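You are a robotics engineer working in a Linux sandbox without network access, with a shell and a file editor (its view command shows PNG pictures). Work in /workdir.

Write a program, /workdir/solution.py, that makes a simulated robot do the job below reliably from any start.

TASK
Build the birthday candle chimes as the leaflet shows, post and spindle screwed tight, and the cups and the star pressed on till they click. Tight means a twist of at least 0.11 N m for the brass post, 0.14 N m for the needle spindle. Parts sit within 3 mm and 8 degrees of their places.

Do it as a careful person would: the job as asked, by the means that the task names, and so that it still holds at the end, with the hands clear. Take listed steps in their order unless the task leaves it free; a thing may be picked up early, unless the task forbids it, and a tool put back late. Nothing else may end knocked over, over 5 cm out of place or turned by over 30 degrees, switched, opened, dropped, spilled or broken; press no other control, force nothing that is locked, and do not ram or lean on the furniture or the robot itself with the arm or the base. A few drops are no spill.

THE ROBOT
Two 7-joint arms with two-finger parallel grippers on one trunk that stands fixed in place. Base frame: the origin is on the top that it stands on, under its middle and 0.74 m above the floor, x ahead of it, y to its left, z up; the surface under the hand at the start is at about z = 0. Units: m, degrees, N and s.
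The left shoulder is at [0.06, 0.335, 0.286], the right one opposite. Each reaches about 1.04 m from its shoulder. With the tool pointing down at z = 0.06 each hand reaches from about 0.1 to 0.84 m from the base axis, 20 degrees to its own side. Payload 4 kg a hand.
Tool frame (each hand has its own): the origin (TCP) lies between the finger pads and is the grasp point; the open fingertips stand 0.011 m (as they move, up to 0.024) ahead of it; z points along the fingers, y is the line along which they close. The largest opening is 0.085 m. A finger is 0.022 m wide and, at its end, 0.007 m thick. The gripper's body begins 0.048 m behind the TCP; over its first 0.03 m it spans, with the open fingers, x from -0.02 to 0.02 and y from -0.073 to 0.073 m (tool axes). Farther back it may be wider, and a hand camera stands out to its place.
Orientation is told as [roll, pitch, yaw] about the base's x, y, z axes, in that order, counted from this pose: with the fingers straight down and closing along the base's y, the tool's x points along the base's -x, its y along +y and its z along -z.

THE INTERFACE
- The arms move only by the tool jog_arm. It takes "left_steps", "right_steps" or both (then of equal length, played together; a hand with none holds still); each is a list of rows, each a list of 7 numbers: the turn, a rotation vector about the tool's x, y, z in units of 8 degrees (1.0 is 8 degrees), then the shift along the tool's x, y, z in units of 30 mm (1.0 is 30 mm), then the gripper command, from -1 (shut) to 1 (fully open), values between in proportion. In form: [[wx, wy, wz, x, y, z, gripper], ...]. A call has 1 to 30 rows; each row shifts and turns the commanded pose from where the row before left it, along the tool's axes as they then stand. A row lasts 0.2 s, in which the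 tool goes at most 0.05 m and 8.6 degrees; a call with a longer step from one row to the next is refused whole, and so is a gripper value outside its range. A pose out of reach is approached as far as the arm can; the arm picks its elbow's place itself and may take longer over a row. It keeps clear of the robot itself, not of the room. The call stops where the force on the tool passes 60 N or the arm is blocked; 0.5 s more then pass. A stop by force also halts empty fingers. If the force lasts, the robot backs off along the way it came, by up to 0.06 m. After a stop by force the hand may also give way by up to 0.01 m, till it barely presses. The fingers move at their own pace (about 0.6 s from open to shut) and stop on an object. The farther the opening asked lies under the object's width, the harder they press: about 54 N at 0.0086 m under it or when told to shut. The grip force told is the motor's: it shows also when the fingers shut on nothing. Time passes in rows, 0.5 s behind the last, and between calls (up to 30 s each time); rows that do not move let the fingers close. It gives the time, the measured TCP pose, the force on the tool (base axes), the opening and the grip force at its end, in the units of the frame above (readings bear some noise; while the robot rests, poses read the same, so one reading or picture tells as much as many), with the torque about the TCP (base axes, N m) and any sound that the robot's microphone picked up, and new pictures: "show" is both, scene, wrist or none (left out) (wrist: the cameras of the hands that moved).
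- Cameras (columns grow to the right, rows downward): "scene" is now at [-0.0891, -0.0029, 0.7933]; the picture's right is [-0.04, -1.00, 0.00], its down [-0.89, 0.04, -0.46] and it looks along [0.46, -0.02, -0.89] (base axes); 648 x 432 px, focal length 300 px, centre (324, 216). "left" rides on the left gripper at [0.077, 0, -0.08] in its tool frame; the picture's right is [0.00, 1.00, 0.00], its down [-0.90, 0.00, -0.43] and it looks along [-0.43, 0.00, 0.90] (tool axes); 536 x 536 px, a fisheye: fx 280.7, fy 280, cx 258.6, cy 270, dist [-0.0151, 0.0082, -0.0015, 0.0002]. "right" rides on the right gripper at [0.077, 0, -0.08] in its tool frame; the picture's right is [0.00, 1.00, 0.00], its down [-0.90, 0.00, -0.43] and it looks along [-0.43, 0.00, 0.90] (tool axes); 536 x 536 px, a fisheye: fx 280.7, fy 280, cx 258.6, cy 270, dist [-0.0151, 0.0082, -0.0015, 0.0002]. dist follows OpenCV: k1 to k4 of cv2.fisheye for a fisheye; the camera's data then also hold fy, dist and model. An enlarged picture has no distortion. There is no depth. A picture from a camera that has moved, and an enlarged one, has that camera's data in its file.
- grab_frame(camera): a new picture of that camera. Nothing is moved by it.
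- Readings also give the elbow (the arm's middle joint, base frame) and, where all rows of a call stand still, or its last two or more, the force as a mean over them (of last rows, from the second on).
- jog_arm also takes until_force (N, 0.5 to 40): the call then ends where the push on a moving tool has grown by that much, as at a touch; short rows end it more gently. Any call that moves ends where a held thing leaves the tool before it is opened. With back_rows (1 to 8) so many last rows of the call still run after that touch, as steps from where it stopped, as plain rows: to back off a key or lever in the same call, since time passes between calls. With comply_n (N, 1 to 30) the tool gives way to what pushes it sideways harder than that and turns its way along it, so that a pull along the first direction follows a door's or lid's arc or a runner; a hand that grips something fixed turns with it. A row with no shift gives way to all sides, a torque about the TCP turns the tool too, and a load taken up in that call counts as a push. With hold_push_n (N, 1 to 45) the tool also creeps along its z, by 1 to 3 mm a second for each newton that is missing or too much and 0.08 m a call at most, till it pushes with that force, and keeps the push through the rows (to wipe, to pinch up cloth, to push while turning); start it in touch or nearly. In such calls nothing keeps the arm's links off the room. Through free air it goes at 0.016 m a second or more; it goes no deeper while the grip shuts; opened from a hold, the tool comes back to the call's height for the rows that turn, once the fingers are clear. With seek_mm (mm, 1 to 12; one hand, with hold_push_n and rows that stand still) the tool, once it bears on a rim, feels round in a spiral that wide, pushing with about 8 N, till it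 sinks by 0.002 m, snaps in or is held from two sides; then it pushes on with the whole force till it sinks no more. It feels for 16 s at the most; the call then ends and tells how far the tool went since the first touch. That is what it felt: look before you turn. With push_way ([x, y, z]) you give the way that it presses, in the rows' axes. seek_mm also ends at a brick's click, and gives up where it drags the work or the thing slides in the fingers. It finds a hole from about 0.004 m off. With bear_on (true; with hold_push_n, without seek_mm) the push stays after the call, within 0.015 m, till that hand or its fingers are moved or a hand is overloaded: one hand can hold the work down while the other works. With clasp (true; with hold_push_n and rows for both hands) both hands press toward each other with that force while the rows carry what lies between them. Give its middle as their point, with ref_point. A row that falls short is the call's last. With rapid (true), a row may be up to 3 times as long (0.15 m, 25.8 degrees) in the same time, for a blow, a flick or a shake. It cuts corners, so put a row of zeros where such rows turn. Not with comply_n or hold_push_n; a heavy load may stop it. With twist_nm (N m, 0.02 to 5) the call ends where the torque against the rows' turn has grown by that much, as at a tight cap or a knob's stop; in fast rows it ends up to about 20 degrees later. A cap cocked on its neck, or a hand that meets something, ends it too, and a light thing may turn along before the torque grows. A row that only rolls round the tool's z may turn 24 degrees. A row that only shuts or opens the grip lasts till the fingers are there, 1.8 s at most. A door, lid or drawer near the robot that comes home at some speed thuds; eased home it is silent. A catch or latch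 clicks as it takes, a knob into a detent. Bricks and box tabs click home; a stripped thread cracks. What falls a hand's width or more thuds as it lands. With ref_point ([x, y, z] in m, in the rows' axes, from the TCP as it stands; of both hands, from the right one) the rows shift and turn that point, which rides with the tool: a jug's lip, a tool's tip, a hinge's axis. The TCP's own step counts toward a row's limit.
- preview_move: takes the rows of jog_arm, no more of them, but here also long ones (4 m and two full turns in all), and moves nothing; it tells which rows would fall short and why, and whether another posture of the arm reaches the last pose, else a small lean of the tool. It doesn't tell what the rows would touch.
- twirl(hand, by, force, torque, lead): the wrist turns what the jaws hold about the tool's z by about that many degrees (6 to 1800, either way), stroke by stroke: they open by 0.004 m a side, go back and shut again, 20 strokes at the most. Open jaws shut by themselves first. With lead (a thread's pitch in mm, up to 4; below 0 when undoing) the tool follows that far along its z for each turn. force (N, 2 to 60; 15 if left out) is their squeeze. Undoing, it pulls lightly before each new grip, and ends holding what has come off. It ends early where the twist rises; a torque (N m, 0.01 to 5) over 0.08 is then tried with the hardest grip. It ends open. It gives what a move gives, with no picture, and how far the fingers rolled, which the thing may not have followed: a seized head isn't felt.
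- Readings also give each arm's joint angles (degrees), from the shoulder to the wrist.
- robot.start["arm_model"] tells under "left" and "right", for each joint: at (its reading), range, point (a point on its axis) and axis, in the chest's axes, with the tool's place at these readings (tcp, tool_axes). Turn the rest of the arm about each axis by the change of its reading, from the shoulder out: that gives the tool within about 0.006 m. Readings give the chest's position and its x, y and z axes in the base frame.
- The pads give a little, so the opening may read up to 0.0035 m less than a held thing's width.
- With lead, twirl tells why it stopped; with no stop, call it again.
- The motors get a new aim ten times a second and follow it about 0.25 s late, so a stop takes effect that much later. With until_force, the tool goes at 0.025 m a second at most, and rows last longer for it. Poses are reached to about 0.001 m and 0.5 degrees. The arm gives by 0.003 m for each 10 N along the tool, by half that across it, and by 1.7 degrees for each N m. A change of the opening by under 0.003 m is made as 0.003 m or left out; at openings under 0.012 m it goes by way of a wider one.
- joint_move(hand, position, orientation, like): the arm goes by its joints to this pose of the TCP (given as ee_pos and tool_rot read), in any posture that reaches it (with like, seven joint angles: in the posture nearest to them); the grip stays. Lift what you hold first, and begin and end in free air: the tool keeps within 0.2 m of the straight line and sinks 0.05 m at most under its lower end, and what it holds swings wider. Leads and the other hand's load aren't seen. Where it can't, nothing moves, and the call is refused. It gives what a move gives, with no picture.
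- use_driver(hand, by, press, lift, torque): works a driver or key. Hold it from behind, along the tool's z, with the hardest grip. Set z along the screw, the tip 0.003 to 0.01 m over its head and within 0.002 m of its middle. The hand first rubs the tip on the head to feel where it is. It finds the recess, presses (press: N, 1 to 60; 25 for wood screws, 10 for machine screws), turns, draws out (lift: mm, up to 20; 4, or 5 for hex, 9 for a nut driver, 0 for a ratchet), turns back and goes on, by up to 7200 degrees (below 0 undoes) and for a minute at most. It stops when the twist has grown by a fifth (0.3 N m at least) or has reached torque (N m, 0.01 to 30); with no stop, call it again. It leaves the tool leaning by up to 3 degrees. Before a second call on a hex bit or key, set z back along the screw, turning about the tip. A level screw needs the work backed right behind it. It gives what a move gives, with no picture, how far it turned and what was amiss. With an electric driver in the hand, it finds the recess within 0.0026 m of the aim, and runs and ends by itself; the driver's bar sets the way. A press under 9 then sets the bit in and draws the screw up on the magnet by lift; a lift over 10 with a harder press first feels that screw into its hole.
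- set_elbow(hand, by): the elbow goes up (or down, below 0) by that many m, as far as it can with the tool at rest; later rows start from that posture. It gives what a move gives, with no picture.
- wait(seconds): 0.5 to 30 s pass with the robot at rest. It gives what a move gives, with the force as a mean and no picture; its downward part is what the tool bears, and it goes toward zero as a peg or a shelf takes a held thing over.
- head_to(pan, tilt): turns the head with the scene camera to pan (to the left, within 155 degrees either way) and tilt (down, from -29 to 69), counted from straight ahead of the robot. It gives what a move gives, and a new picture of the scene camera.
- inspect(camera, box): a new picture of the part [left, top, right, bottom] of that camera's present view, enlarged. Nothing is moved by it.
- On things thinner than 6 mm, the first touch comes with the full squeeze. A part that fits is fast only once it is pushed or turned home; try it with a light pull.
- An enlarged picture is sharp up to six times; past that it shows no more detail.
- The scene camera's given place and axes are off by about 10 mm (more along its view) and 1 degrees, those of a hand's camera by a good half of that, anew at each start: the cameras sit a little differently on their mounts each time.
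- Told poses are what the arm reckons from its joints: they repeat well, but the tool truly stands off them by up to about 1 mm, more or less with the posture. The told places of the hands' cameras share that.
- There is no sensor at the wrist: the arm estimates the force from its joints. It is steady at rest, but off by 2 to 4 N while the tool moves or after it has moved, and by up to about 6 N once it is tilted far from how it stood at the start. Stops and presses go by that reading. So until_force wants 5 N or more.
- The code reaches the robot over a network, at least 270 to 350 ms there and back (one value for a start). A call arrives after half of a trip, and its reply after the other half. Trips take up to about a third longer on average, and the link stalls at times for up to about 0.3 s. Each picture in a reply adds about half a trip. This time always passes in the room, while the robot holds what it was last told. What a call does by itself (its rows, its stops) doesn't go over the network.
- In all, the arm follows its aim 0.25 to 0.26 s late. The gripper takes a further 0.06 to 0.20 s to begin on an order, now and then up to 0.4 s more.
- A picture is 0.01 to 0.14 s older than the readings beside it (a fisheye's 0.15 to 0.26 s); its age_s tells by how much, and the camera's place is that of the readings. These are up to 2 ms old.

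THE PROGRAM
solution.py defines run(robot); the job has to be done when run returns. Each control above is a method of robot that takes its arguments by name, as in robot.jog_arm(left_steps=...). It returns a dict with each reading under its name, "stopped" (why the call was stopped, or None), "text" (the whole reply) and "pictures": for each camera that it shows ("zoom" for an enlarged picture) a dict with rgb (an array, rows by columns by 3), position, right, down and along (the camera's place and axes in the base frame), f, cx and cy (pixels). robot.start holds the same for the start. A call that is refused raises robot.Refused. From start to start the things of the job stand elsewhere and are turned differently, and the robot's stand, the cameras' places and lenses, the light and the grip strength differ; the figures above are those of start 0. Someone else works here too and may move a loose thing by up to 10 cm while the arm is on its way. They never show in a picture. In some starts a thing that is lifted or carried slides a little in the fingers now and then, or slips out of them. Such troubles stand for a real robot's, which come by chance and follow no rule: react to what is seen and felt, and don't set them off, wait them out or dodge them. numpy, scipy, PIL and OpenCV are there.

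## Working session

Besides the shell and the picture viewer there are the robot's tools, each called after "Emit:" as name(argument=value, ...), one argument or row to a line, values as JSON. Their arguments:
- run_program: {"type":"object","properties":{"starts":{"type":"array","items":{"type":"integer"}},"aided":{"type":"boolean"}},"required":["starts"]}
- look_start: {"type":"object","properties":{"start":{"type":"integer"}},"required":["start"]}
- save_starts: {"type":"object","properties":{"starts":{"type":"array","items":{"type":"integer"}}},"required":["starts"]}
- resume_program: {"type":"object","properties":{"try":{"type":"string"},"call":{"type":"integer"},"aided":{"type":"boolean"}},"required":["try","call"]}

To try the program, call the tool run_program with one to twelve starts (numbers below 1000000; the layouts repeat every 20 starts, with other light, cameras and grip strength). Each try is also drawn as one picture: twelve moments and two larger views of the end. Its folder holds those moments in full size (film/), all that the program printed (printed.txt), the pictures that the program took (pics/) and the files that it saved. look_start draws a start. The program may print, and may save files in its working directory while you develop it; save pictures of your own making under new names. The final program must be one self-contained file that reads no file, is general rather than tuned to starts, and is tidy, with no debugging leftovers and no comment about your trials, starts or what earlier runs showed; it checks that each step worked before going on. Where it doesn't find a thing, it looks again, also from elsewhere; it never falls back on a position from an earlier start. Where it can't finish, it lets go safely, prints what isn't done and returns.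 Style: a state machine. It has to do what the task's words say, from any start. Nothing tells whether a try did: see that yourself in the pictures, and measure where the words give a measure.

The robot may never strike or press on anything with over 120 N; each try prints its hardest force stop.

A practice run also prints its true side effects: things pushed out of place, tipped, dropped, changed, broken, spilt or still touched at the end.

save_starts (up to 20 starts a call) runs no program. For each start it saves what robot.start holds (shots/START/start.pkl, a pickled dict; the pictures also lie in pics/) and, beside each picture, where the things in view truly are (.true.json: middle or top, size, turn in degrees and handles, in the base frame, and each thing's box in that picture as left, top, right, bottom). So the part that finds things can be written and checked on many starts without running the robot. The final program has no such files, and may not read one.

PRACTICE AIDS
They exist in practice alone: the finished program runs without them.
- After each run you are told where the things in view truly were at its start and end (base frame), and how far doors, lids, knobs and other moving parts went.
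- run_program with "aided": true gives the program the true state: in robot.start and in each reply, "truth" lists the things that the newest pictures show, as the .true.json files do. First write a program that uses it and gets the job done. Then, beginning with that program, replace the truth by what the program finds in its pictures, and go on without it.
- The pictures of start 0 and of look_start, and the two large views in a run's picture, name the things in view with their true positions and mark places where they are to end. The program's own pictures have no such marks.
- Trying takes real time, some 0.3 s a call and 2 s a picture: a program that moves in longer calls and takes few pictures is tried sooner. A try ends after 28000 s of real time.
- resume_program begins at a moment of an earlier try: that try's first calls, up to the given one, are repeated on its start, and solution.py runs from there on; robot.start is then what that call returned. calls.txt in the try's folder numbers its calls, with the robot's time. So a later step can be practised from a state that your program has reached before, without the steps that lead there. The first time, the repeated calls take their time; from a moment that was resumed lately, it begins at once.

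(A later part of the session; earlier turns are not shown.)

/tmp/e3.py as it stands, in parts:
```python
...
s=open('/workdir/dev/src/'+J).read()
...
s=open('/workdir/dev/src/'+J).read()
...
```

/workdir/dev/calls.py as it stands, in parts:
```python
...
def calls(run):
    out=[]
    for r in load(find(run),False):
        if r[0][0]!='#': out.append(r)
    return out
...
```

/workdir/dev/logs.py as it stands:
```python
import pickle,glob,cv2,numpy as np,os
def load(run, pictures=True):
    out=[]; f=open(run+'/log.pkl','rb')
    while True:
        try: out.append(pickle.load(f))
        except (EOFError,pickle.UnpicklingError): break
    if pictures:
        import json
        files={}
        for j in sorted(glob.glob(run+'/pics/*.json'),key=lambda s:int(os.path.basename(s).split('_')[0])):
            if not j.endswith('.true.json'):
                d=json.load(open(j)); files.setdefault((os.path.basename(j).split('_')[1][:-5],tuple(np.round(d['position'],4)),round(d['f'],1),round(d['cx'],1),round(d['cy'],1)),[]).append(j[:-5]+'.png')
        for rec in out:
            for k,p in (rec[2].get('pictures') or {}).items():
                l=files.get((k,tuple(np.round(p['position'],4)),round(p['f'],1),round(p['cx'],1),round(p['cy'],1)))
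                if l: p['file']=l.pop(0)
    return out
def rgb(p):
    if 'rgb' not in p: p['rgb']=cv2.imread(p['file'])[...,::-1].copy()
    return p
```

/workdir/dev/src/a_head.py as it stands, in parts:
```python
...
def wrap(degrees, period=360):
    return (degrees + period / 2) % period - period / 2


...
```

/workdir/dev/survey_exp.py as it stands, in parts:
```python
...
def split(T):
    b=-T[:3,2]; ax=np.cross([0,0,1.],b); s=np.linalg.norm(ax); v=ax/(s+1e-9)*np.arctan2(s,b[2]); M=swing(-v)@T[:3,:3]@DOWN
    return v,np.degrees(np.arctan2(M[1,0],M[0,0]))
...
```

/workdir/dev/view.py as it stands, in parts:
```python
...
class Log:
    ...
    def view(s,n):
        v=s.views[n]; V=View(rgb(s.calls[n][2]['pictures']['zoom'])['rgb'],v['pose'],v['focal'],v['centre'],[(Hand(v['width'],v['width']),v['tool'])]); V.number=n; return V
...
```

```bash
cd /workdir; export OMP_NUM_THREADS=1; python3 dev/calls.py 021_start35 526 575 | sed 's/jog_arm//' | cut -c1-170; python3 dev/calls.py 021_start36 526 556 | sed 's/jog_arm//' | cut -c1-170
```

```text
526 joint_m r {position: [0.33 -0.01 0.4] orientation: [0.0 0.0 -130.0] like: [50.0 15.0 0.0 75.0 0.0 90.0 0.0]} t1044 p=[329.4 -12.9 400.4] r=[0.0 0.1 -130.0] F=[-1.3 0.
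527 preview r 10r d=[-103.1 -76.5 196.2] w=[-13.1 19.6 67.2] g31.0 every row is in reach
528  r 12r d=[-103.7 -74.0 195.3] w=[-13.1 19.6 67.2] g31.0  t1048 p=[233.3 31.8 175.7] r=[0.1 24.9 162.7] F=[-0.6 0.5 0.7] Tz=0.02 w30.7/0
529 inspect r 
530  r 15r d=[0.3 -0.1 34.8] w=[0.1 0.1 -0.0] g31.0 {until_force: 8} t1053 p=[247.8 26.8 144.1] r=[0.1 24.9 162.7] F=[-1.3 1.1 2.6] Tz=-0.15 w30.7/0
531  r 1r d=[-0.2 -0.5 -0.3] w=[0.1 0.1 -0.0] g31.0  t1054 p=[247.6 28.0 144.2] r=[-0.1 25.3 162.7] F=[-0.5 0.4 2.6] Tz=-0.1 w30.7/0
532  r 1r d=[0.2 0.3 0.0] w=[-1.4 -0.3 2.7] g31.0  t1055 p=[247.9 27.8 144.7] r=[0.0 24.8 159.9] F=[-0.9 0.3 2.2] Tz=-0.08 w30.7/0
533  r 1r d=[-0.3 -0.1 0.3] w=[-1.3 0.2 2.9] g31.0  t1056 p=[248.0 27.7 144.3] r=[0.1 24.9 156.9] F=[-0.9 0.4 1.2] Tz=0.02 w30.7/0
534  r 1r d=[-0.2 -0.4 -0.1] w=[-1.2 0.1 2.9] g31.0  t1057 p=[248.0 27.4 144.8] r=[-0.2 25.1 153.6] F=[-1.2 0.0 1.8] Tz=-0.09 w30.7/0
535  r 1r d=[-0.6 -1.0 0.3] w=[-1.4 -0.1 2.6] g31.0  t1058 p=[248.1 28.7 143.5] r=[-0.2 25.1 150.6] F=[-1.4 0.4 2.1] Tz=0.0 w30.7/0
536  r 1r d=[0.0 0.0 0.0] w=[0.0 0.0 0.0] g13.0  t1060 p=[248.2 28.9 143.4] r=[-0.1 25.1 150.6] F=[-1.2 0.5 2.5] Tz=0.01 w21.6/43
537  r 1r d=[0.5 0.2 -0.7] w=[-1.3 -0.1 2.6] g13.0  t1062 p=[248.5 29.1 143.4] r=[0.0 24.8 148.2] F=[-2.3 0.5 -1.4] Tz=0.24 w21.6/42
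538  r 1r d=[0.4 0.2 -0.8] w=[-1.5 0.2 3.1] g13.0  t1062 p=[248.5 29.4 143.3] r=[0.0 24.8 144.8] F=[-0.7 3.2 -5.2] Tz=0.18 w21.6/42
539  r 1r d=[0.6 0.2 -0.8] w=[-1.3 0.2 2.8] g13.0  t1064 p=[248.2 27.4 143.2] r=[0.2 25.2 141.6] F=[-1.2 0.2 -7.8] Tz=0.16 w21.6/42
540  r 1r d=[-0.3 -1.9 -1.3] w=[-1.0 -0.2 2.6] g13.0  t1065 p=[249.1 29.8 143.3] r=[0.2 25.2 138.8] F=[-0.9 0.6 -11.3] Tz=-0.07 w21.6/42
541  r 1r d=[0.4 0.3 -0.9] w=[-1.1 -0.2 2.8] g13.0  t1066 p=[249.3 29.6 143.8] r=[-0.1 25.2 135.6] F=[-0.3 -0.3 -13.3] Tz=-0.01 w21.6/42
542  r 1r d=[-0.0 -0.0 -0.5] w=[-1.3 -0.2 2.6] g13.0  t1067 p=[249.6 30.0 144.5] r=[-0.1 24.6 132.6] F=[-1.7 0.2 -12.9] Tz=-0.03 w21.6/42
543  r 1r d=[-0.2 0.2 0.1] w=[-1.3 0.4 2.6] g13.0  t1068 p=[248.6 29.6 144.9] r=[0.0 25.1 129.7] F=[-2.3 -0.9 -16.0] Tz=0.0 w21.6/42
544  r 1r d=[-0.1 -1.1 0.6] w=[-1.3 -0.1 2.7] g13.0  t1069 p=[249.6 30.2 143.7] r=[0.2 24.9 126.6] F=[0.2 0.3 -15.9] Tz=0.0 w21.6/42
545  r 1r d=[0.3 -0.2 -0.5] w=[-1.0 0.1 2.6] g13.0  t1070 p=[249.0 30.2 144.2] r=[-0.3 25.0 123.8] F=[-1.7 1.1 -16.1] Tz=-0.03 w21.6/42
546  r 1r d=[0.4 -1.0 0.1] w=[-1.6 0.0 2.8] g13.0  t1071 p=[250.3 29.9 144.3] r=[0.1 25.3 121.0] F=[-1.3 0.7 -16.9] Tz=0.03 w21.6/43
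547  r 1r d=[-0.6 -0.4 -0.2] w=[-1.3 -0.3 3.0] g13.0  t1072 p=[251.2 30.9 144.7] r=[-0.1 24.6 117.7] F=[-0.3 -0.7 -16.9] Tz=0.02 w21.6/43
548  r 1r d=[-0.3 0.7 0.3] w=[-1.3 0.4 2.7] g13.0  t1073 p=[249.6 30.7 144.3] r=[-0.1 25.2 114.6] F=[-0.8 -0.3 -16.7] Tz=-0.02 w21.6/42
549  r 1r d=[0.0 0.0 0.0] w=[0.0 0.0 0.0] g31.0  t1076 p=[250.4 30.8 142.3] r=[-0.1 25.1 114.6] F=[-1.9 0.2 1.7] Tz=0.12 w30.4/0
550  r 6r d=[1.2 4.4 -1.6] w=[20.3 -0.1 -43.6] g31.0  t1078 p=[245.9 28.5 150.4] r=[0.2 24.8 163.1] F=[-0.5 0.2 1.7] Tz=-0.08 w30.7/0
551  r 1r d=[-0.8 0.5 6.4] w=[0.0 0.2 0.3] g31.0  t1079 p=[248.4 27.0 144.2] r=[0.0 25.3 162.3] F=[-1.0 1.3 2.2] Tz=-0.16 w30.7/0
552  r 1r d=[-0.7 -0.1 -0.4] w=[0.2 -0.3 -0.4] g31.0  t1080 p=[247.6 27.4 144.3] r=[0.2 24.8 162.9] F=[-1.0 1.3 1.9] Tz=-0.11 w30.4/0
553  r 1r d=[0.0 -0.3 0.0] w=[-1.1 0.2 2.9] g31.0  t1081 p=[247.3 27.7 144.4] r=[-0.1 25.3 159.6] F=[0.2 0.1 1.5] Tz=-0.05 w30.7/0
554  r 1r d=[0.3 -0.4 0.3] w=[-1.3 -0.3 2.6] g31.0  t1082 p=[248.5 27.9 143.9] r=[0.2 24.8 156.8] F=[-0.2 -1.2 1.7] Tz=0.05 w30.4/0
555  r 1r d=[-0.4 -0.1 -0.6] w=[-1.1 0.2 2.8] g31.0  t1083 p=[248.1 27.8 144.3] r=[-0.4 25.0 153.9] F=[-0.6 0.3 2.0] Tz=-0.1 w30.7/0
556  r 1r d=[-0.3 -0.6 -0.1] w=[-1.7 0.0 2.9] g31.0  t1084 p=[247.5 28.9 144.0] r=[0.1 25.2 150.5] F=[-0.1 1.9 1.8] Tz=-0.04 w30.4/0
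557  r 1r d=[0.0 0.0 0.0] w=[0.0 0.0 0.0] g13.0  t1086 p=[247.8 29.1 144.2] r=[0.0 25.2 150.5] F=[0.0 2.6 2.0] Tz=-0.01 w22.1/34
558  r 1r d=[0.6 0.1 0.2] w=[-1.2 -0.2 2.5] g13.0  t1087 p=[248.0 29.2 144.3] r=[0.0 24.7 148.3] F=[0.8 3.4 1.5] Tz=0.14 w22.1/35
559  r 1r d=[0.4 0.0 0.2] w=[-1.5 0.3 3.2] g13.0  t1088 p=[248.0 29.5 144.4] r=[0.1 25.2 144.8] F=[-0.3 3.7 1.3] Tz=0.21 w21.6/35
560  r 1r d=[0.5 -0.0 0.4] w=[-1.2 -0.2 2.8] g13.0  t1089 p=[248.5 29.5 144.4] r=[-0.1 25.0 141.9] F=[-2.1 4.7 0.8] Tz=0.24 w21.6/34
561  r 1r d=[0.2 -0.0 0.2] w=[-1.4 0.0 2.9] g13.0  t1090 p=[248.8 29.7 144.4] r=[-0.3 24.8 138.5] F=[1.2 3.9 1.6] Tz=0.22 w21.6/34
562  r 1r d=[0.1 0.0 0.2] w=[-1.5 0.2 2.5] g13.0  t1091 p=[248.9 30.1 144.4] r=[0.2 25.0 136.1] F=[1.1 4.8 0.8] Tz=0.12 w21.6/35
563  r 1r d=[0.3 0.1 0.3] w=[-1.2 -0.0 3.0] g13.0  t1092 p=[249.1 30.2 144.4] r=[0.0 24.8 132.9] F=[1.9 5.5 2.7] Tz=0.24 w21.6/35
564  r 1r d=[0.3 -0.0 0.2] w=[-1.3 0.2 2.9] g13.0  t1093 p=[249.5 30.0 144.6] r=[0.1 25.1 129.5] F=[-0.5 5.7 1.7] Tz=0.28 w22.1/36
565  r 1r d=[-0.2 -0.2 0.3] w=[-1.1 -0.1 2.5] g13.0  t1094 p=[250.0 29.7 144.6] r=[-0.1 24.9 126.6] F=[-0.3 5.7 2.6] Tz=0.31 w22.1/36
566  r 1r d=[0.0 0.0 0.0] w=[0.0 0.0 0.0] g31.1  t1096 p=[250.0 29.6 144.5] r=[-0.1 24.9 126.6] F=[-1.5 -0.3 2.1] Tz=0.09 w30.7/0
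567  r 3r d=[0.0 -0.0 -35.0] w=[0.0 0.0 -0.0] g31.1  t1097 p=[240.9 39.1 175.4] r=[0.2 25.3 126.2] F=[-1.7 -0.1 1.2] Tz=-0.05 w30.7/0
568 preview r 13r d=[164.9 148.7 33.3] w=[-4.4 -24.8 21.2] g31.1 every row is in reach
569  r 15r d=[164.9 148.7 33.3] w=[-4.4 -24.8 21.2] g31.1  t1102 p=[176.3 -146.1 186.0] r=[-0.1 0.0 104.8] F=[-1.8 0.2 1.7] Tz=-0.01 w30.7/0
570 inspect r 
571 inspect r 
572 inspect r 
573 preview r 11r d=[267.5 300.3 -173.9] w=[-0.1 -0.1 -75.2] g31.1 every row is in reach
574  r 21r d=[257.3 308.8 -173.9] w=[-0.1 -0.1 -75.2] g31.1  t1112 p=[239.4 -709.2 359.0] r=[0.0 0.2 -179.9] F=[-1.0 -0.3 0.9] Tz=0.0 w30.7/0
575 preview l 12r d=[562.9 978.5 353.3] w=[-1.9 2.7 70.1] g21.7 every row is in reach
526 preview r 10r d=[-82.3 -85.8 199.8] w=[-11.5 21.5 55.9] g31.0 every row is in reach
527  r 12r d=[-83.2 -84.1 199.0] w=[-11.5 21.5 55.9] g31.0  t1020 p=[248.7 39.9 175.0] r=[0.0 25.0 174.0] F=[-0.7 2.9 1.1] Tz=-0.12 w30.7/0
528 inspect r 
529  r 14r d=[-0.2 0.1 33.8] w=[0.1 -0.0 -0.1] g31.0 {until_force: 8} t1025 p=[262.6 38.0 144.8] r=[0.0 25.0 174.0] F=[-1.1 3.0 1.4] Tz=-0.16 w30.7/0
530  r 1r d=[-0.2 -0.3 0.5] w=[0.1 -0.0 -0.1] g31.0  t1026 p=[263.0 37.8 144.8] r=[0.0 25.4 174.3] F=[-1.1 3.1 1.0] Tz=-0.21 w30.7/0
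531  r 1r d=[-0.6 -0.8 0.3] w=[-1.3 -0.4 2.8] g31.0  t1027 p=[262.7 38.9 143.5] r=[0.0 25.0 171.3] F=[-2.1 1.9 0.9] Tz=-0.06 w30.7/0
532  r 1r d=[0.4 -0.0 -0.7] w=[-1.3 -0.0 2.9] g31.0  t1028 p=[262.7 39.2 144.7] r=[-0.1 25.0 168.0] F=[-1.6 1.8 0.5] Tz=-0.08 w30.7/0
533  r 1r d=[-0.1 0.0 0.4] w=[-1.3 0.0 2.6] g31.0  t1029 p=[262.6 39.5 144.8] r=[-0.1 25.0 165.1] F=[-1.0 3.0 1.1] Tz=-0.27 w30.7/0
534  r 1r d=[0.1 -0.0 0.6] w=[-1.3 0.0 2.7] g31.0  t1030 p=[262.8 39.3 143.5] r=[0.2 25.1 162.2] F=[-2.0 1.5 1.6] Tz=-0.11 w30.7/0
535  r 1r d=[0.0 0.0 0.0] w=[0.0 0.0 0.0] g13.0  t1032 p=[262.9 39.4 143.5] r=[0.2 25.1 162.3] F=[-1.9 1.8 2.0] Tz=-0.12 w21.8/43
536  r 1r d=[0.3 -0.3 -0.7] w=[-1.1 -0.1 2.8] g13.0  t1033 p=[263.1 39.5 143.6] r=[0.1 25.0 159.4] F=[-1.4 5.6 -2.4] Tz=-0.03 w21.8/44
537  r 1r d=[0.1 -0.4 -0.7] w=[-1.3 -0.0 2.9] g13.0  t1034 p=[263.6 39.7 143.5] r=[0.0 24.7 156.3] F=[-2.4 4.0 -5.7] Tz=0.09 w21.8/43
538  r 1r d=[-0.2 -0.3 -0.9] w=[-1.3 0.3 2.9] g13.0  t1036 p=[263.3 38.7 143.8] r=[0.1 25.2 153.0] F=[-1.1 1.6 -8.2] Tz=0.04 w21.8/43
539  r 1r d=[-0.5 -1.6 -0.8] w=[-1.1 -0.2 2.6] g13.0  t1036 p=[263.1 41.6 144.1] r=[-0.1 24.8 150.0] F=[-2.5 2.6 -8.7] Tz=0.05 w21.8/43
540  r 1r d=[0.8 0.5 0.2] w=[-1.3 0.2 2.6] g13.0  t1038 p=[264.3 40.5 143.7] r=[-0.1 25.0 146.9] F=[-0.7 2.4 -9.3] Tz=-0.19 w21.8/43
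541  r 1r d=[-0.5 -0.0 -0.9] w=[-1.3 0.0 2.5] g13.0  t1039 p=[261.8 41.4 144.1] r=[-0.1 24.8 144.7] F=[-2.2 2.2 -13.2] Tz=-0.05 w21.8/43
542  r 1r d=[1.7 -1.0 0.6] w=[-1.6 0.2 3.2] g13.0  t1040 p=[265.1 39.8 144.0] r=[0.1 25.2 140.5] F=[-3.1 1.8 -11.1] Tz=-0.08 w21.8/43
543  r 1r d=[-1.6 -0.6 -1.0] w=[-0.9 -0.2 2.1] g13.0  t1041 p=[263.7 42.9 144.0] r=[0.1 25.0 138.7] F=[-1.2 2.2 -13.0] Tz=-0.04 w21.8/43
544  r 1r d=[1.2 0.6 0.3] w=[-1.4 -0.0 3.2] g13.0  t1042 p=[264.6 40.2 144.6] r=[0.1 24.8 135.0] F=[-2.9 2.4 -13.2] Tz=0.03 w21.8/42
545  r 1r d=[-1.3 -1.0 -0.2] w=[-1.1 0.2 2.6] g13.0  t1043 p=[264.8 42.3 144.4] r=[0.2 25.3 132.3] F=[-1.8 0.9 -13.1] Tz=0.2 w21.8/42
546  r 1r d=[0.1 0.3 0.2] w=[-1.1 -0.3 2.8] g13.0  t1044 p=[264.2 42.9 144.2] r=[0.0 24.9 129.3] F=[-1.3 3.1 -12.3] Tz=0.03 w21.8/43
547  r 1r d=[0.9 -0.1 0.3] w=[-1.3 0.1 2.9] g13.0  t1045 p=[264.9 41.3 144.2] r=[-0.3 24.9 125.6] F=[-2.6 1.1 -13.1] Tz=0.07 w21.8/42
548  r 1r d=[0.0 0.0 0.0] w=[0.0 0.0 0.0] g31.0  t1047 p=[265.2 41.8 143.0] r=[-0.2 24.8 125.7] F=[-2.2 1.1 0.3] Tz=0.06 w30.7/0
549  r 7r d=[0.4 4.6 -1.3] w=[20.3 0.2 -43.9] g31.0  t1050 p=[261.2 38.9 149.1] r=[0.2 25.3 174.4] F=[-1.1 1.2 1.3] Tz=-0.08 w30.7/0
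550  r 1r d=[-0.7 0.4 5.0] w=[0.1 -0.3 0.2] g31.0  t1051 p=[263.0 37.9 144.1] r=[-0.2 25.2 174.0] F=[-2.0 2.6 1.2] Tz=0.13 w30.7/0
551  r 1r d=[-0.3 -0.4 -0.3] w=[-0.1 -0.2 -0.1] g31.0  t1052 p=[262.6 38.2 144.6] r=[0.4 24.8 174.3] F=[-1.3 2.1 2.1] Tz=0.02 w30.7/0
552  r 1r d=[-0.1 -0.4 0.3] w=[-0.9 0.2 2.9] g31.0  t1053 p=[262.1 38.4 143.8] r=[-0.3 25.0 170.9] F=[-2.1 2.3 1.2] Tz=0.03 w30.7/0
553  r 1r d=[0.7 -0.6 -0.2] w=[-1.5 0.0 2.5] g31.0  t1054 p=[262.3 39.6 144.6] r=[0.1 25.1 168.5] F=[-0.4 2.0 1.7] Tz=-0.1 w30.7/0
554  r 1r d=[0.4 0.3 0.5] w=[-1.3 -0.1 3.0] g31.0  t1055 p=[263.2 39.0 144.6] r=[0.0 25.1 164.9] F=[-1.2 2.4 1.7] Tz=-0.15 w30.7/0
555  r 1r d=[-0.5 -0.4 0.1] w=[-1.2 -0.1 2.5] g31.0  t1056 p=[263.0 39.2 144.0] r=[0.1 24.8 162.5] F=[-1.5 2.2 1.8] Tz=-0.15 w30.7/0
556  r 1r d=[0.0 0.0 0.0] w=[0.0 0.0 0.0] g13.0  t1058 p=[263.1 39.0 144.0] r=[0.3 24.8 162.5] F=[-2.5 -0.5 1.7] Tz=-0.14 w22.1/43
```

```bash
cd /workdir; for r in 010 011 012 013 014; do echo == $r; grep -n "twirl" runs/${r}_start0/solution.py | cut -c1-200; grep -i -A2 "twirl\|rolled" runs/${r}_start0/printed.txt | cut -c1-260 | head -30; done; grep -n "twirl" -r dev/src_ctx3 dev/src_ctx4 dev/old_solution.py | cut -c1-220
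```

```text
== 010
95:    R.say('tw',x.up(robot.twirl(hand='right',by=120,force=20,torque=0.3,lead=1.0))); R.aim=R.pose
tw 114.2 [0.2161, 0.05, 0.1052] [-0.1, 0.2, 138.1] F [1.6, 0.1, -0.9] T [0.0, 0.12, -0.05] w 0.0324 0.0 fingers rolled: 17.0 | strokes: 2 | stopped: the twist at the wrist rose to the torque asked for
grip 131.0 [0.4413, 0.3307, 0.0398] [-0.1, 0.1, -89.9] F [1.2, 0.3, 3.1] T [0.05, 0.26, -0.13] w 0.02 53.9 
over 137.8 [0.2648, 0.0869, 0.0713] [0.2, -0.1, -143.7] F [2.0, 0.0, 1.5] T [0.09, 0.35, 0.01] w 0.02 53.3 
== 011
== 012
== 013
106:        rep=x.up(robot.twirl(hand='right',by=720,force=20,torque=0.3,lead=1.0)); R.say('tw',rep)
tw 384.4 [0.2197, 0.047, 0.1608] [0.1, -0.5, -12.2] F [-0.6, 2.5, -0.7] T [-0.36, -0.05, -0.03] w 0.0128 0.1 fingers rolled: 643.0 | strokes: 5
   truth steel bell bracket [0.22, 0.048, 0.123] -97.0 0 [0.106, 0.14]
   truth needle spindle [0.22, 0.047, 0.162] 100.0 0 [0.118, 0.206]
tw 442.0 [0.2186, 0.0472, 0.1594] [-0.1, -0.2, 167.8] F [-0.2, 2.4, -0.4] T [-0.39, -0.05, 0.03] w 0.0128 0.0 fingers rolled: 720.0 | strokes: 5
   truth steel bell bracket [0.22, 0.048, 0.123] -97.0 0 [0.106, 0.14]
   truth needle spindle [0.22, 0.047, 0.161] 138.0 0 [0.117, 0.205]
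tw 505.3 [0.2197, 0.0473, 0.1575] [-0.2, 0.7, -172.2] F [1.4, 1.5, -0.9] T [-0.23, 0.17, 0.02] w 0.0128 0.1 fingers rolled: 700.0 | strokes: 5
   truth steel bell bracket [0.22, 0.048, 0.123] -97.0 0 [0.106, 0.14]
   truth needle spindle [0.22, 0.047, 0.159] -99.0 0 [0.115, 0.203]
tw 567.5 [0.2197, 0.0474, 0.1567] [0.0, 0.3, -108.3] F [1.4, 0.4, 2.2] T [-0.11, 0.26, 0.11] w 0.0128 0.0 fingers rolled: 415.0 | strokes: 6
   truth steel bell bracket [0.22, 0.048, 0.123] -98.0 0 [0.106, 0.14]
   truth needle spindle [0.22, 0.047, 0.158] -42.0 0 [0.114, 0.202]
tw 631.6 [0.2196, 0.0469, 0.1567] [0.0, -0.1, -98.4] F [-0.1, 0.8, -2.7] T [-0.13, 0.0, -0.08] w 0.0128 0.0 fingers rolled: 530.0 | strokes: 7
   truth steel bell bracket [0.22, 0.048, 0.123] -98.0 0 [0.106, 0.14]
   truth needle spindle [0.22, 0.047, 0.158] -44.0 0 [0.114, 0.202]
== 014
110:        rep=x.up(robot.twirl(hand='right',by=60,force=20,torque=0.3,lead=1.0)); R.say('tw',rep)
tw 343.5 [0.2168, 0.0495, 0.1626] [-0.2, -0.4, 150.1] F [-0.6, 1.1, 0.6] T [-0.21, -0.11, -0.04] w 0.0128 0.0 fingers rolled: 60.0 | strokes: 2
   truth blue chime base [0.216, 0.05, 0.019] 171.0 0 [0.0, 0.038]
   truth needle spindle [0.216, 0.05, 0.164] -66.0 0 [0.12, 0.208]
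tw 357.4 [0.2167, 0.0496, 0.1622] [-0.1, -0.3, 151.4] F [-0.6, 3.4, -1.1] T [-0.54, 0.03, -0.04] w 0.0128 0.0 fingers rolled: 60.0 | strokes: 2
   truth blue chime base [0.216, 0.05, 0.019] 171.0 0 [0.0, 0.038]
   truth needle spindle [0.216, 0.05, 0.164] -117.0 0 [0.12, 0.208]
tw 371.3 [0.2165, 0.0496, 0.1621] [0.1, -0.2, 136.2] F [-0.6, 0.8, 0.1] T [-0.14, -0.11, -0.09] w 0.0128 0.0 fingers rolled: 60.0 | strokes: 1
   truth blue chime base [0.216, 0.05, 0.019] 171.0 0 [0.0, 0.038]
   truth needle spindle [0.216, 0.05, 0.164] -171.0 0 [0.12, 0.208]
tw 394.8 [0.2166, 0.0501, 0.1622] [-0.1, -0.1, -164.0] F [-1.0, 0.8, 0.5] T [-0.16, -0.14, -0.07] w 0.0128 0.0 fingers rolled: 60.0 | strokes: 2
   truth blue chime base [0.216, 0.05, 0.019] 171.0 0 [0.0, 0.038]
   truth needle spindle [0.216, 0.05, 0.164] 147.0 0 [0.12, 0.208]
tw 402.2 [0.2164, 0.0499, 0.162] [-0.1, -0.1, 136.3] F [0.8, 1.4, -0.3] T [-0.24, 0.09, -0.08] w 0.0128 0.1 fingers rolled: 60.0 | strokes: 1
   truth blue chime base [0.216, 0.05, 0.019] 171.0 0 [0.0, 0.038]
   truth needle spindle [0.216, 0.05, 0.163] 87.0 0 [0.119, 0.207]
```

```bash
cd /workdir; export OMP_NUM_THREADS=1; cat > dev/travel.py <<'EOF'
exec(open('/workdir/dev/view.py').read().split("if __name__")[0])
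for run in sys.argv[1:]:
  for d in sorted(glob.glob(f'/workdir/runs/{run}*')):
    L=Log(d.split('/')[-1]); out=[]
    def tr(n,name,back=True):
        for k in (range(n,-1,-1) if back else range(n,len(L.calls))):
            for t in L.calls[k][2].get('truth') or []:
                if name in t['name']: return t
    for q in L.states:
        if q['name']=='screw' and 'TIGHTEN' in q['result']:
            k=q['snap']['things'][q['snap']['part']][0]; nm={'post':'brass post','spindle':'spindle'}[k]
            a,b=q['calls']; n0=[n for n in L.views if a<n<=b][0]
            nxt=[s for s in L.states if s['calls'][0]==b][0]; n1=[n for n in L.views if n>b][0]
            t0,t1,t2=tr(n0,nm),tr(n1,nm),tr(nxt['calls'][1]+1,nm,False)
            b0,b1,b2=tr(n0,'chime base'),tr(n1,'chime base'),tr(nxt['calls'][1]+1,'chime base',False)
            if t0 and t2 and b0: out.append(f"{k[:3]} z {t0['centre'][2]*1e3:.1f} {t1['centre'][2]*1e3:.1f} {t2['centre'][2]*1e3:.1f} yaw0 {wrap(t0['yaw']-b0['yaw']):.0f} screw {-wrap(t1['yaw']-b1['yaw']-t0['yaw']+b0['yaw']):.0f} tight {-wrap(t2['yaw']-b2['yaw']-t1['yaw']+b1['yaw']):.0f} end {wrap(t2['yaw']-b2['yaw']):.0f}")
    if out: print(d[-11:],' | '.join(out))
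EOF
python3 dev/travel.py 018 019 020 021
```

```text
/020_start0 pos z 78.0 75.0 75.0 yaw0 129 screw 1 tight -0 end 128 | spi z 164.0 158.0 158.0 yaw0 -140 screw -5 tight 7 end -142
/020_start1 pos z 78.0 75.0 75.0 yaw0 -1 screw -0 tight -0 end -1 | spi z 164.0 158.0 158.0 yaw0 96 screw -2 tight 7 end 91
/020_start3 pos z 78.0 75.0 75.0 yaw0 -158 screw 1 tight -0 end -159
/020_start5 pos z 78.0 75.0 75.0 yaw0 90 screw -0 tight -0 end 90 | spi z 164.0 158.0 158.0 yaw0 -149 screw 2 tight 3 end -154
/020_start6 pos z 78.0 75.0 75.0 yaw0 -75 screw -0 tight -0 end -75
/020_start7 pos z 78.0 75.0 75.0 yaw0 0 screw -0 tight -0 end 0
/020_start8 pos z 78.0 75.0 75.0 yaw0 -147 screw -0 tight -0 end -147
021_start22 pos z 78.0 75.0 75.0 yaw0 40 screw -0 tight -1 end 41
021_start24 pos z 78.0 75.0 75.0 yaw0 93 screw -0 tight -0 end 93 | spi z 164.0 158.0 158.0 yaw0 -150 screw -3 tight 12 end -159
021_start29 pos z 78.0 75.0 75.0 yaw0 129 screw -0 tight -0 end 129 | spi z 164.0 158.0 158.0 yaw0 164 screw -17 tight 8 end 173
021_start30 pos z 78.0 75.0 75.0 yaw0 44 screw -0 tight -0 end 44 | pos z 75.0 75.0 75.0 yaw0 44 screw -0 tight -0 end 44
021_start32 pos z 78.0 75.0 75.0 yaw0 2 screw -0 tight -0 end 2 | spi z 164.0 158.0 158.0 yaw0 103 screw -12 tight 8 end 107
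021_start33 pos z 78.0 75.0 75.0 yaw0 -62 screw -1 tight -0 end -61 | spi z 164.0 158.0 158.0 yaw0 -6 screw -13 tight 9 end -2
021_start34 pos z 78.0 75.0 75.0 yaw0 -2 screw -0 tight -0 end -2 | spi z 164.0 158.0 158.0 yaw0 4 screw -13 tight 6 end 11
021_start35 pos z 78.0 75.0 75.0 yaw0 10 screw -0 tight -0 end 10 | spi z 164.0 158.0 158.0 yaw0 74 screw -4 tight 13 end 65
021_start36 pos z 78.0 75.0 75.0 yaw0 -165 screw -0 tight -0 end -165 | spi z 164.0 158.0 158.0 yaw0 -108 screw -13 tight 8 end -103
021_start37 pos z 78.0 75.0 75.0 yaw0 17 screw -0 tight -0 end 17 | spi z 164.0 158.0 158.0 yaw0 -134 screw -6 tight 12 end -140
021_start38 pos z 78.0 75.0 75.0 yaw0 152 screw -1 tight -0 end 153 | spi z 164.0 158.0 158.0 yaw0 -102 screw -13 tight 10 end -99
021_start39 pos z 78.0 75.0 75.0 yaw0 16 screw -0 tight -0 end 16
```

```bash
cd /workdir; export OMP_NUM_THREADS=1; grep -n "bell" runs/021_start24/trace.txt | cut -c1-190 | head -40; cat runs/021_start24/printed.txt
```

```text
105: 1066 #541 r choose   bell     cpu 0.2  -> FIND
106: 1072 #543 r find     bell     cpu 1.3 bel0.88 bel0.87 bel0.87 bel0.78 bel0.87 bel0.87 bel0.77 -> PLAN
107: 1078 #548 l plan     bell     cpu 1.3 cost 1.9 -> APPROACH
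108: 1088 #552 l approach bell     cpu 0.7 bel0.79 bel0.78 bel0.74 bel0.79 -> PICK
109: 1100 #558 l pick     bell     cpu 0.0  -> CARRY
110: 1108 #561 l carry    bell     cpu 0.3  -> TROUBLE the bell has left the fingers
111: 1112 #563 l recover  bell     cpu 0.1  -> CHOOSE
112: 1116 #565 r choose   bell     cpu 0.1  -> FIND
113: 1122 #567 r find     bell     cpu 1.4 bel0.88 bel0.86 bel0.86 bel0.77 bel0.87 bel0.87 bel0.77 -> PLAN
114: 1128 #572 l plan     bell     cpu 1.4 cost 4.0 -> APPROACH
115: 1144 #578 l approach bell     cpu 0.7 bel0.77 bel0.77 bel0.69 bel0.73 -> PICK
116: 1152 #582 l pick     bell     cpu 0.0  -> CARRY
117: 1161 #585 l carry    bell     cpu 0.7 bas0.54 -> INSERT
118: 1168 #588 l insert   bell     cpu 0.5 bel0.57 bel0.56 bra0.62 -> CHECK
119: 1182 #596 l check    bell     cpu 0.2 bel0.76 -> CHOOSE
120: 1182 #597 l choose   bell     cpu 0.0  -> FIND
121: 1182 #597 l find     bell     cpu 1.8 bel0.68 bel0.27 bel0.26 bel0.19 bel0.79 bel0.41 bel0.34 -> PLAN
122: 1187 #602 l plan     bell     cpu 9.4  -> TROUBLE there is no way to grasp the bell
123: 1187 #602 l recover  bell     cpu 0.0  -> CHOOSE
124: 1203 #604 l choose   bell     cpu 0.0  -> FIND
125: 1203 #604 l find     bell     cpu 1.5 bel0.90 bel0.86 bel0.35 bel0.33 bel0.85 bel0.35 bel0.33 -> PLAN
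126: 1215 #611 l plan     bell     cpu 9.0  -> TROUBLE there is no way to grasp the bell
127: 1215 #611 l recover  bell     cpu 0.1  -> CHOOSE
128: 1230 #613 l choose   bell     cpu 0.0  -> FIND
129: 1230 #613 l find     bell     cpu 1.7 bel0.90 bel0.86 bel0.33 bel0.33 bel0.86 bel0.35 bel0.33 -> PLAN
130: 1243 #620 l plan     bell     cpu 8.1  -> TROUBLE there is no way to grasp the bell
131: 1243 #620 l recover  bell     cpu 0.1  -> CHOOSE
132: 1258 #622 l choose   bell     cpu 0.0  -> FIND
133: 1258 #622 l find     bell     cpu 1.3 bel0.90 bel0.86 bel0.35 bel0.33 bel0.86 bel0.35 bel0.33 -> PLAN
134: 1270 #629 l plan     bell     cpu 6.9  -> TROUBLE there is no way to grasp the bell
135: 1270 #629 l recover  bell     cpu 0.0  -> CHOOSE
136: 1283 #631 l choose   bell     cpu 0.0  -> FIND
137: 1283 #631 l find     bell     cpu 1.6 bel0.90 bel0.86 bel0.36 bel0.33 bel0.85 bel0.36 bel0.32 -> PLAN
138: 1296 #638 l plan     bell     cpu 9.6  -> TROUBLE there is no way to grasp the bell
139: 1296 #638 l recover  bell     cpu 0.1  -> CHOOSE
140: 1312 #640 l choose   bell     cpu 0.0  -> FIND
141: 1312 #640 l find     bell     cpu 1.5 bel0.89 bel0.85 bel0.36 bel0.33 bel0.86 bel0.35 bel0.33 -> PLAN
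142: 1325 #647 l plan     bell     cpu 8.6  -> TROUBLE there is no way to grasp the bell
143: 1325 #647 l recover  bell     cpu 0.1  -> CHOOSE
144: 1340 #649 l choose   bell     cpu 0.0  -> FINISH
carry: the bell has left the fingers
plan: there is no way to grasp the bell
plan: there is no way to grasp the bell
plan: there is no way to grasp the bell
plan: there is no way to grasp the bell
plan: there is no way to grasp the bell
plan: there is no way to grasp the bell
Not done: bell, 1 of 2.
Not done: wheel, 1 of 1.
Not done: star, 1 of 1.
end 1350s pos1 cup4 can4 bra1 spi1 bel1 whe0 sta0
```

View /workdir/runs/021_start24/film.png

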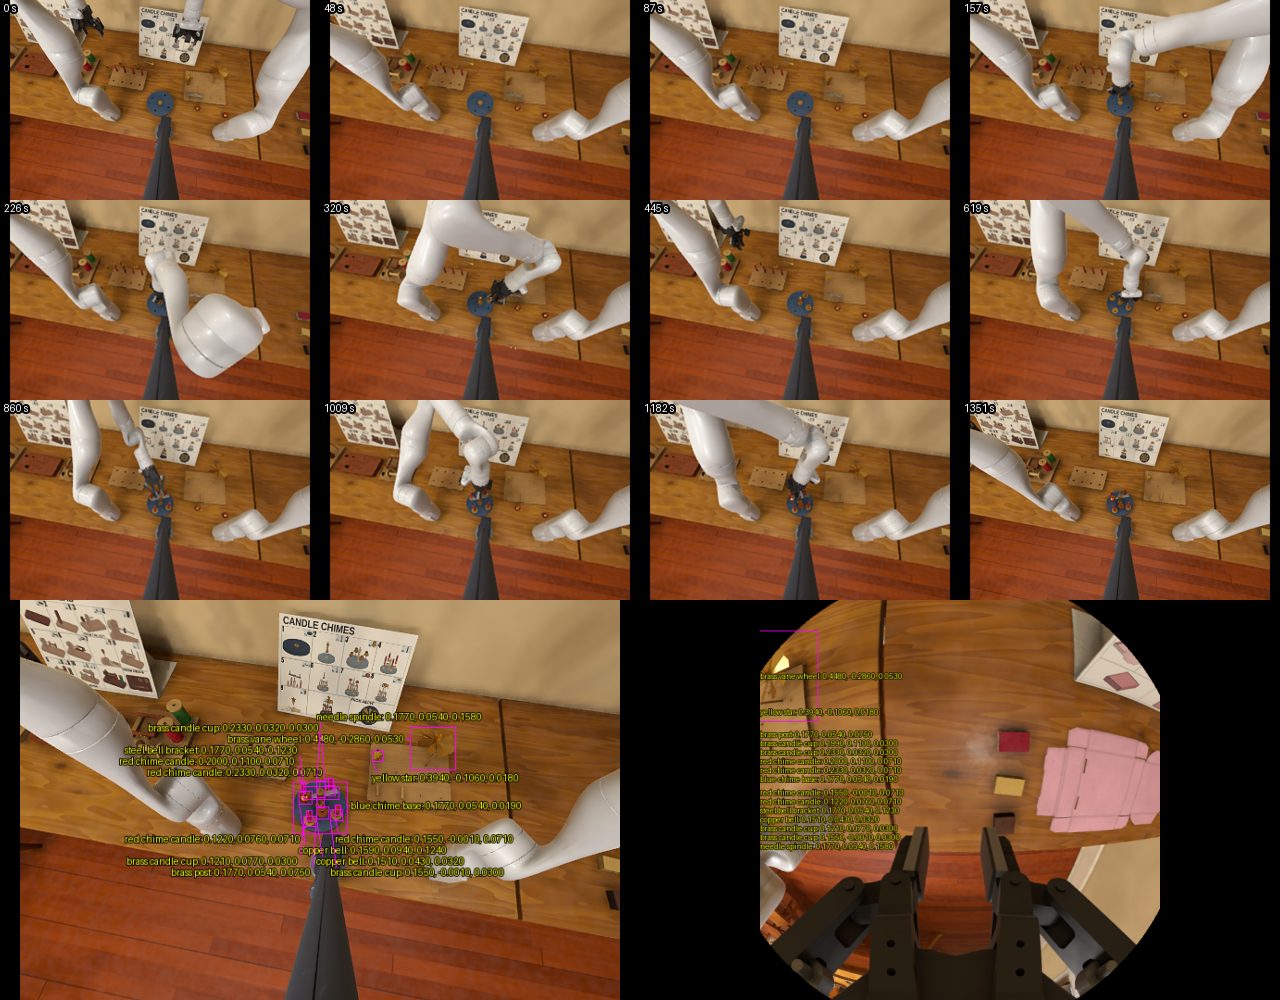

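```bash
cd /workdir; export OMP_NUM_THREADS=1; for s in 29 32 37; do echo == $s; grep -n -B4 -A1 "TROUBLE" runs/021_start$s/trace.txt | cut -c1-170 | head -64; done
```

```text
== 29
86-  756 #411 r choose   bracket  cpu 0.2  -> FIND
87-  763 #414 r find     bracket  cpu 2.8 bra0.50 bra0.49 bra0.68 bra0.74 bra0.61 bra0.49 bra0.69 -> PLAN
88-  769 #419 r plan     bracket  cpu 2.1 cost 1.9 -> APPROACH
89-  769 #421 r approach bracket  cpu 1.0 bra0.51 bra0.29 bra0.28 bra0.47 bra0.70 -> PICK
90:  780 #425 r pick     bracket  cpu 0.0  -> TROUBLE the bracket has left the fingers
91-  789 #428 r recover  bracket  cpu 0.0  -> CHOOSE
--
132- 1244 #641 r check    bell     cpu 0.2 bel0.66 -> CHOOSE
133- 1244 #642 r choose   wheel    cpu 0.0  -> FIND
134- 1244 #642 r find     wheel    cpu 3.2 whe0.67 whe0.46 whe0.40 whe0.91 whe0.67 whe0.46 whe0.41 -> PLAN
135- 1250 #647 r plan     wheel    cpu 4.1 cost 0.2 -> APPROACH
136: 1250 #649 r approach wheel    cpu 1.9 whe0.81 whe0.32 whe0.30 whe0.15 whe0.16 -> TROUBLE the wheel is no longer there
137- 1263 #653 r recover  wheel    cpu 0.1  -> CHOOSE
138- 1269 #655 r choose   wheel    cpu 0.0  -> FIND
139- 1269 #655 r find     wheel    cpu 2.9 whe0.67 whe0.46 whe0.41 whe0.90 whe0.66 whe0.46 whe0.41 -> PLAN
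140- 1272 #660 r plan     wheel    cpu 1.7 cost 0.3 -> APPROACH
141: 1272 #662 r approach wheel    cpu 1.6 whe0.78 whe0.35 whe0.31 whe0.15 whe0.20 -> TROUBLE the wheel is no longer there
142- 1282 #665 r recover  wheel    cpu 0.0  -> CHOOSE
--
164- 1441 #743 r check    star     cpu 0.7 sta0.84 sta0.84 sta0.84 -> CHOOSE
165- 1441 #744 r choose   star     cpu 0.0  -> PRESS
166- 1441 #744 r press    star     cpu 0.8 sta0.75 sta0.75 sta0.75 -> CHOOSE
167- 1464 #756 r choose   star     cpu 0.0  -> INSPECT
168: 1464 #756 r inspect  candle   cpu 3.2 can0.00 can0.75 can0.73 can0.00 can0.00 can0.00 can0.00 -> TROUBLE the candle does not sit in its place
169- 1491 #768 r recover  candle   cpu 0.0  -> CHOOSE
170- 1496 #770 r choose   candle   cpu 0.0  -> FIND
171: 1496 #770 r find     candle   cpu 1.4 can0.00 can0.00 can0.00 can0.00 can0.00 can0.00 can0.00 -> TROUBLE no candle lies where one was expected
172- 1501 #775 r recover  candle   cpu 0.0  -> CHOOSE
--
174- 1507 #777 l survey   candle   cpu 5.4 can0.44 can0.59 can0.39 can0.62 can0.81 can0.45 can0.44 -> CHOOSE
175- 1532 #803 l choose   candle   cpu 0.0  -> FIND
176- 1532 #803 l find     candle   cpu 2.8 can0.64 can0.50 can0.44 can0.37 can0.76 can0.59 can0.58 -> PLAN
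177- 1544 #809 l plan     candle   cpu 4.7 cost 26.8* -> APPROACH
178: 1544 #810 l approach candle   cpu 0.0  -> TROUBLE 1.1581731484790772 is not a number from -1 to 1
179: 1544 #811 l recover  candle   cpu 0.0  -> TROUBLE 1.1581731484790772 is not a number from -1 to 1
180: 1555 #813 l recover  candle   cpu 0.1  -> TROUBLE 1.1581731484790772 is not a number from -1 to 1
181: 1558 #815 l recover  candle   cpu 0.0  -> TROUBLE 1.1581731484790772 is not a number from -1 to 1
== 32
106- 1085 #557 r find     bell     cpu 1.6 bel0.94 bel0.88 bel0.88 bel0.78 bel0.87 bel0.88 bel0.78 -> PLAN
107- 1091 #562 l plan     bell     cpu 1.6 cost 1.7 -> APPROACH
108- 1100 #566 l approach bell     cpu 0.7 bel0.55 bel0.50 bel0.46 bel0.79 -> PICK
109- 1112 #572 l pick     bell     cpu 0.0  -> CARRY
110: 1120 #575 l carry    bell     cpu 0.6  -> TROUBLE the left hand cannot rise
111: 1124 #580 l recover  bell     cpu 0.0  -> TROUBLE the left arm has no room to go on
112: 1127 #582 l recover  bell     cpu 0.0  -> TROUBLE the left arm has no room to go on
113: 1130 #584 l recover  bell     cpu 0.0  -> TROUBLE the left arm has no room to go on
114: 1133 #586 l recover  bell     cpu 0.0  -> TROUBLE the left arm has no room to go on
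115: 1136 #588 l recover  bell     cpu 0.0  -> TROUBLE the left arm has no room to go on
116: 1138 #590 l recover  bell     cpu 0.0  -> TROUBLE the left arm has no room to go on
117: 1141 #592 l recover  bell     cpu 0.0  -> TROUBLE the left arm has no room to go on
118: 1144 #594 l recover  bell     cpu 0.0  -> TROUBLE the left arm has no room to go on
== 37
91-  809 #425 l carry    bracket  cpu 0.6 bas0.76 -> INSERT
92-  814 #428 l insert   bracket  cpu 0.4 bra0.72 bra0.72 pos0.86 -> CHECK
93-  826 #436 l check    bracket  cpu 0.2 bra0.75 -> CHOOSE
94-  826 #437 r choose   spindle  cpu 0.1  -> FIND
95:  838 #441 r find     spindle  cpu 4.1 spi0.24 spi0.26 spi0.26 spi0.29 spi0.07 spi0.07 spi0.05 -> TROUBLE no spindle lies where one was expected
96-  848 #448 r recover  spindle  cpu 0.0  -> CHOOSE
--
115- 1145 #583 r tighten  spindle  cpu 1.3 spi0.77 -> CHOOSE
116- 1188 #606 r choose   bell     cpu 0.0  -> FIND
117- 1188 #606 r find     bell     cpu 2.1 bel0.86 bel0.89 bel0.89 bel0.80 bel0.88 bel0.88 bel0.80 -> PLAN
118- 1193 #611 r plan     bell     cpu 2.2 cost 4.6 -> APPROACH
119: 1228 #624 r approach bell     cpu 0.9 bel0.46 bel0.45 bel0.41 bel0.06 -> TROUBLE the bell is no longer there
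120- 1234 #628 r recover  bell     cpu 0.1  -> CHOOSE
--
129- 1282 #654 r choose   bell     cpu 0.0  -> FIND
130- 1282 #654 r find     bell     cpu 2.1 bel0.83 bel0.07 bel0.07 bel0.05 bel0.84 bel0.84 bel0.79 -> PLAN
131- 1297 #661 r plan     bell     cpu 4.4 cost 1.8* -> APPROACH
132- 1312 #675 r approach bell     cpu 0.7 bel0.64 bel0.64 bel0.54 bel0.64 -> PICK
133: 1319 #679 r pick     bell     cpu 0.0  -> TROUBLE the fingers closed to 31 mm instead of 35 mm
134- 1325 #681 r recover  bell     cpu 0.1  -> CHOOSE
135- 1329 #683 r choose   bell     cpu 0.0  -> FIND
136- 1329 #683 r find     bell     cpu 1.7 bel0.92 bel0.87 bel0.87 bel0.78 bel0.88 bel0.88 bel0.78 -> PLAN
137- 1335 #688 r plan     bell     cpu 5.0 cost 2.2* -> APPROACH
138- 1352 #702 r approach bell     cpu 0.7 bel0.65 bel0.65 bel0.58 bel0.65 -> PICK
139: 1360 #706 r pick     bell     cpu 0.0  -> TROUBLE the bell has left the fingers
140- 1367 #709 r recover  bell     cpu 0.0  -> CHOOSE
141- 1370 #711 r choose   bell     cpu 0.0  -> FIND
142- 1370 #711 r find     bell     cpu 1.9 bel0.75 bel0.11 bel0.11 bel0.09 bel0.76 bel0.77 bel0.71 -> PLAN
143- 1378 #716 r plan     bell     cpu 5.1 cost 2.0* -> APPROACH
144- 1395 #731 r approach bell     cpu 0.8 bel0.67 bel0.67 bel0.63 bel0.63 -> PICK
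145: 1403 #735 r pick     bell     cpu 0.0  -> TROUBLE the right arm has no room to go on
146: 1411 #738 r recover  bell     cpu 0.0  -> TROUBLE the right arm has no room to go on
147: 1414 #740 r recover  bell     cpu 0.0  -> TROUBLE the right arm has no room to go on
148: 1417 #742 r recover  bell     cpu 0.0  -> TROUBLE the right arm has no room to go on
149: 1420 #744 r recover  bell     cpu 0.0  -> TROUBLE the right arm has no room to go on
```

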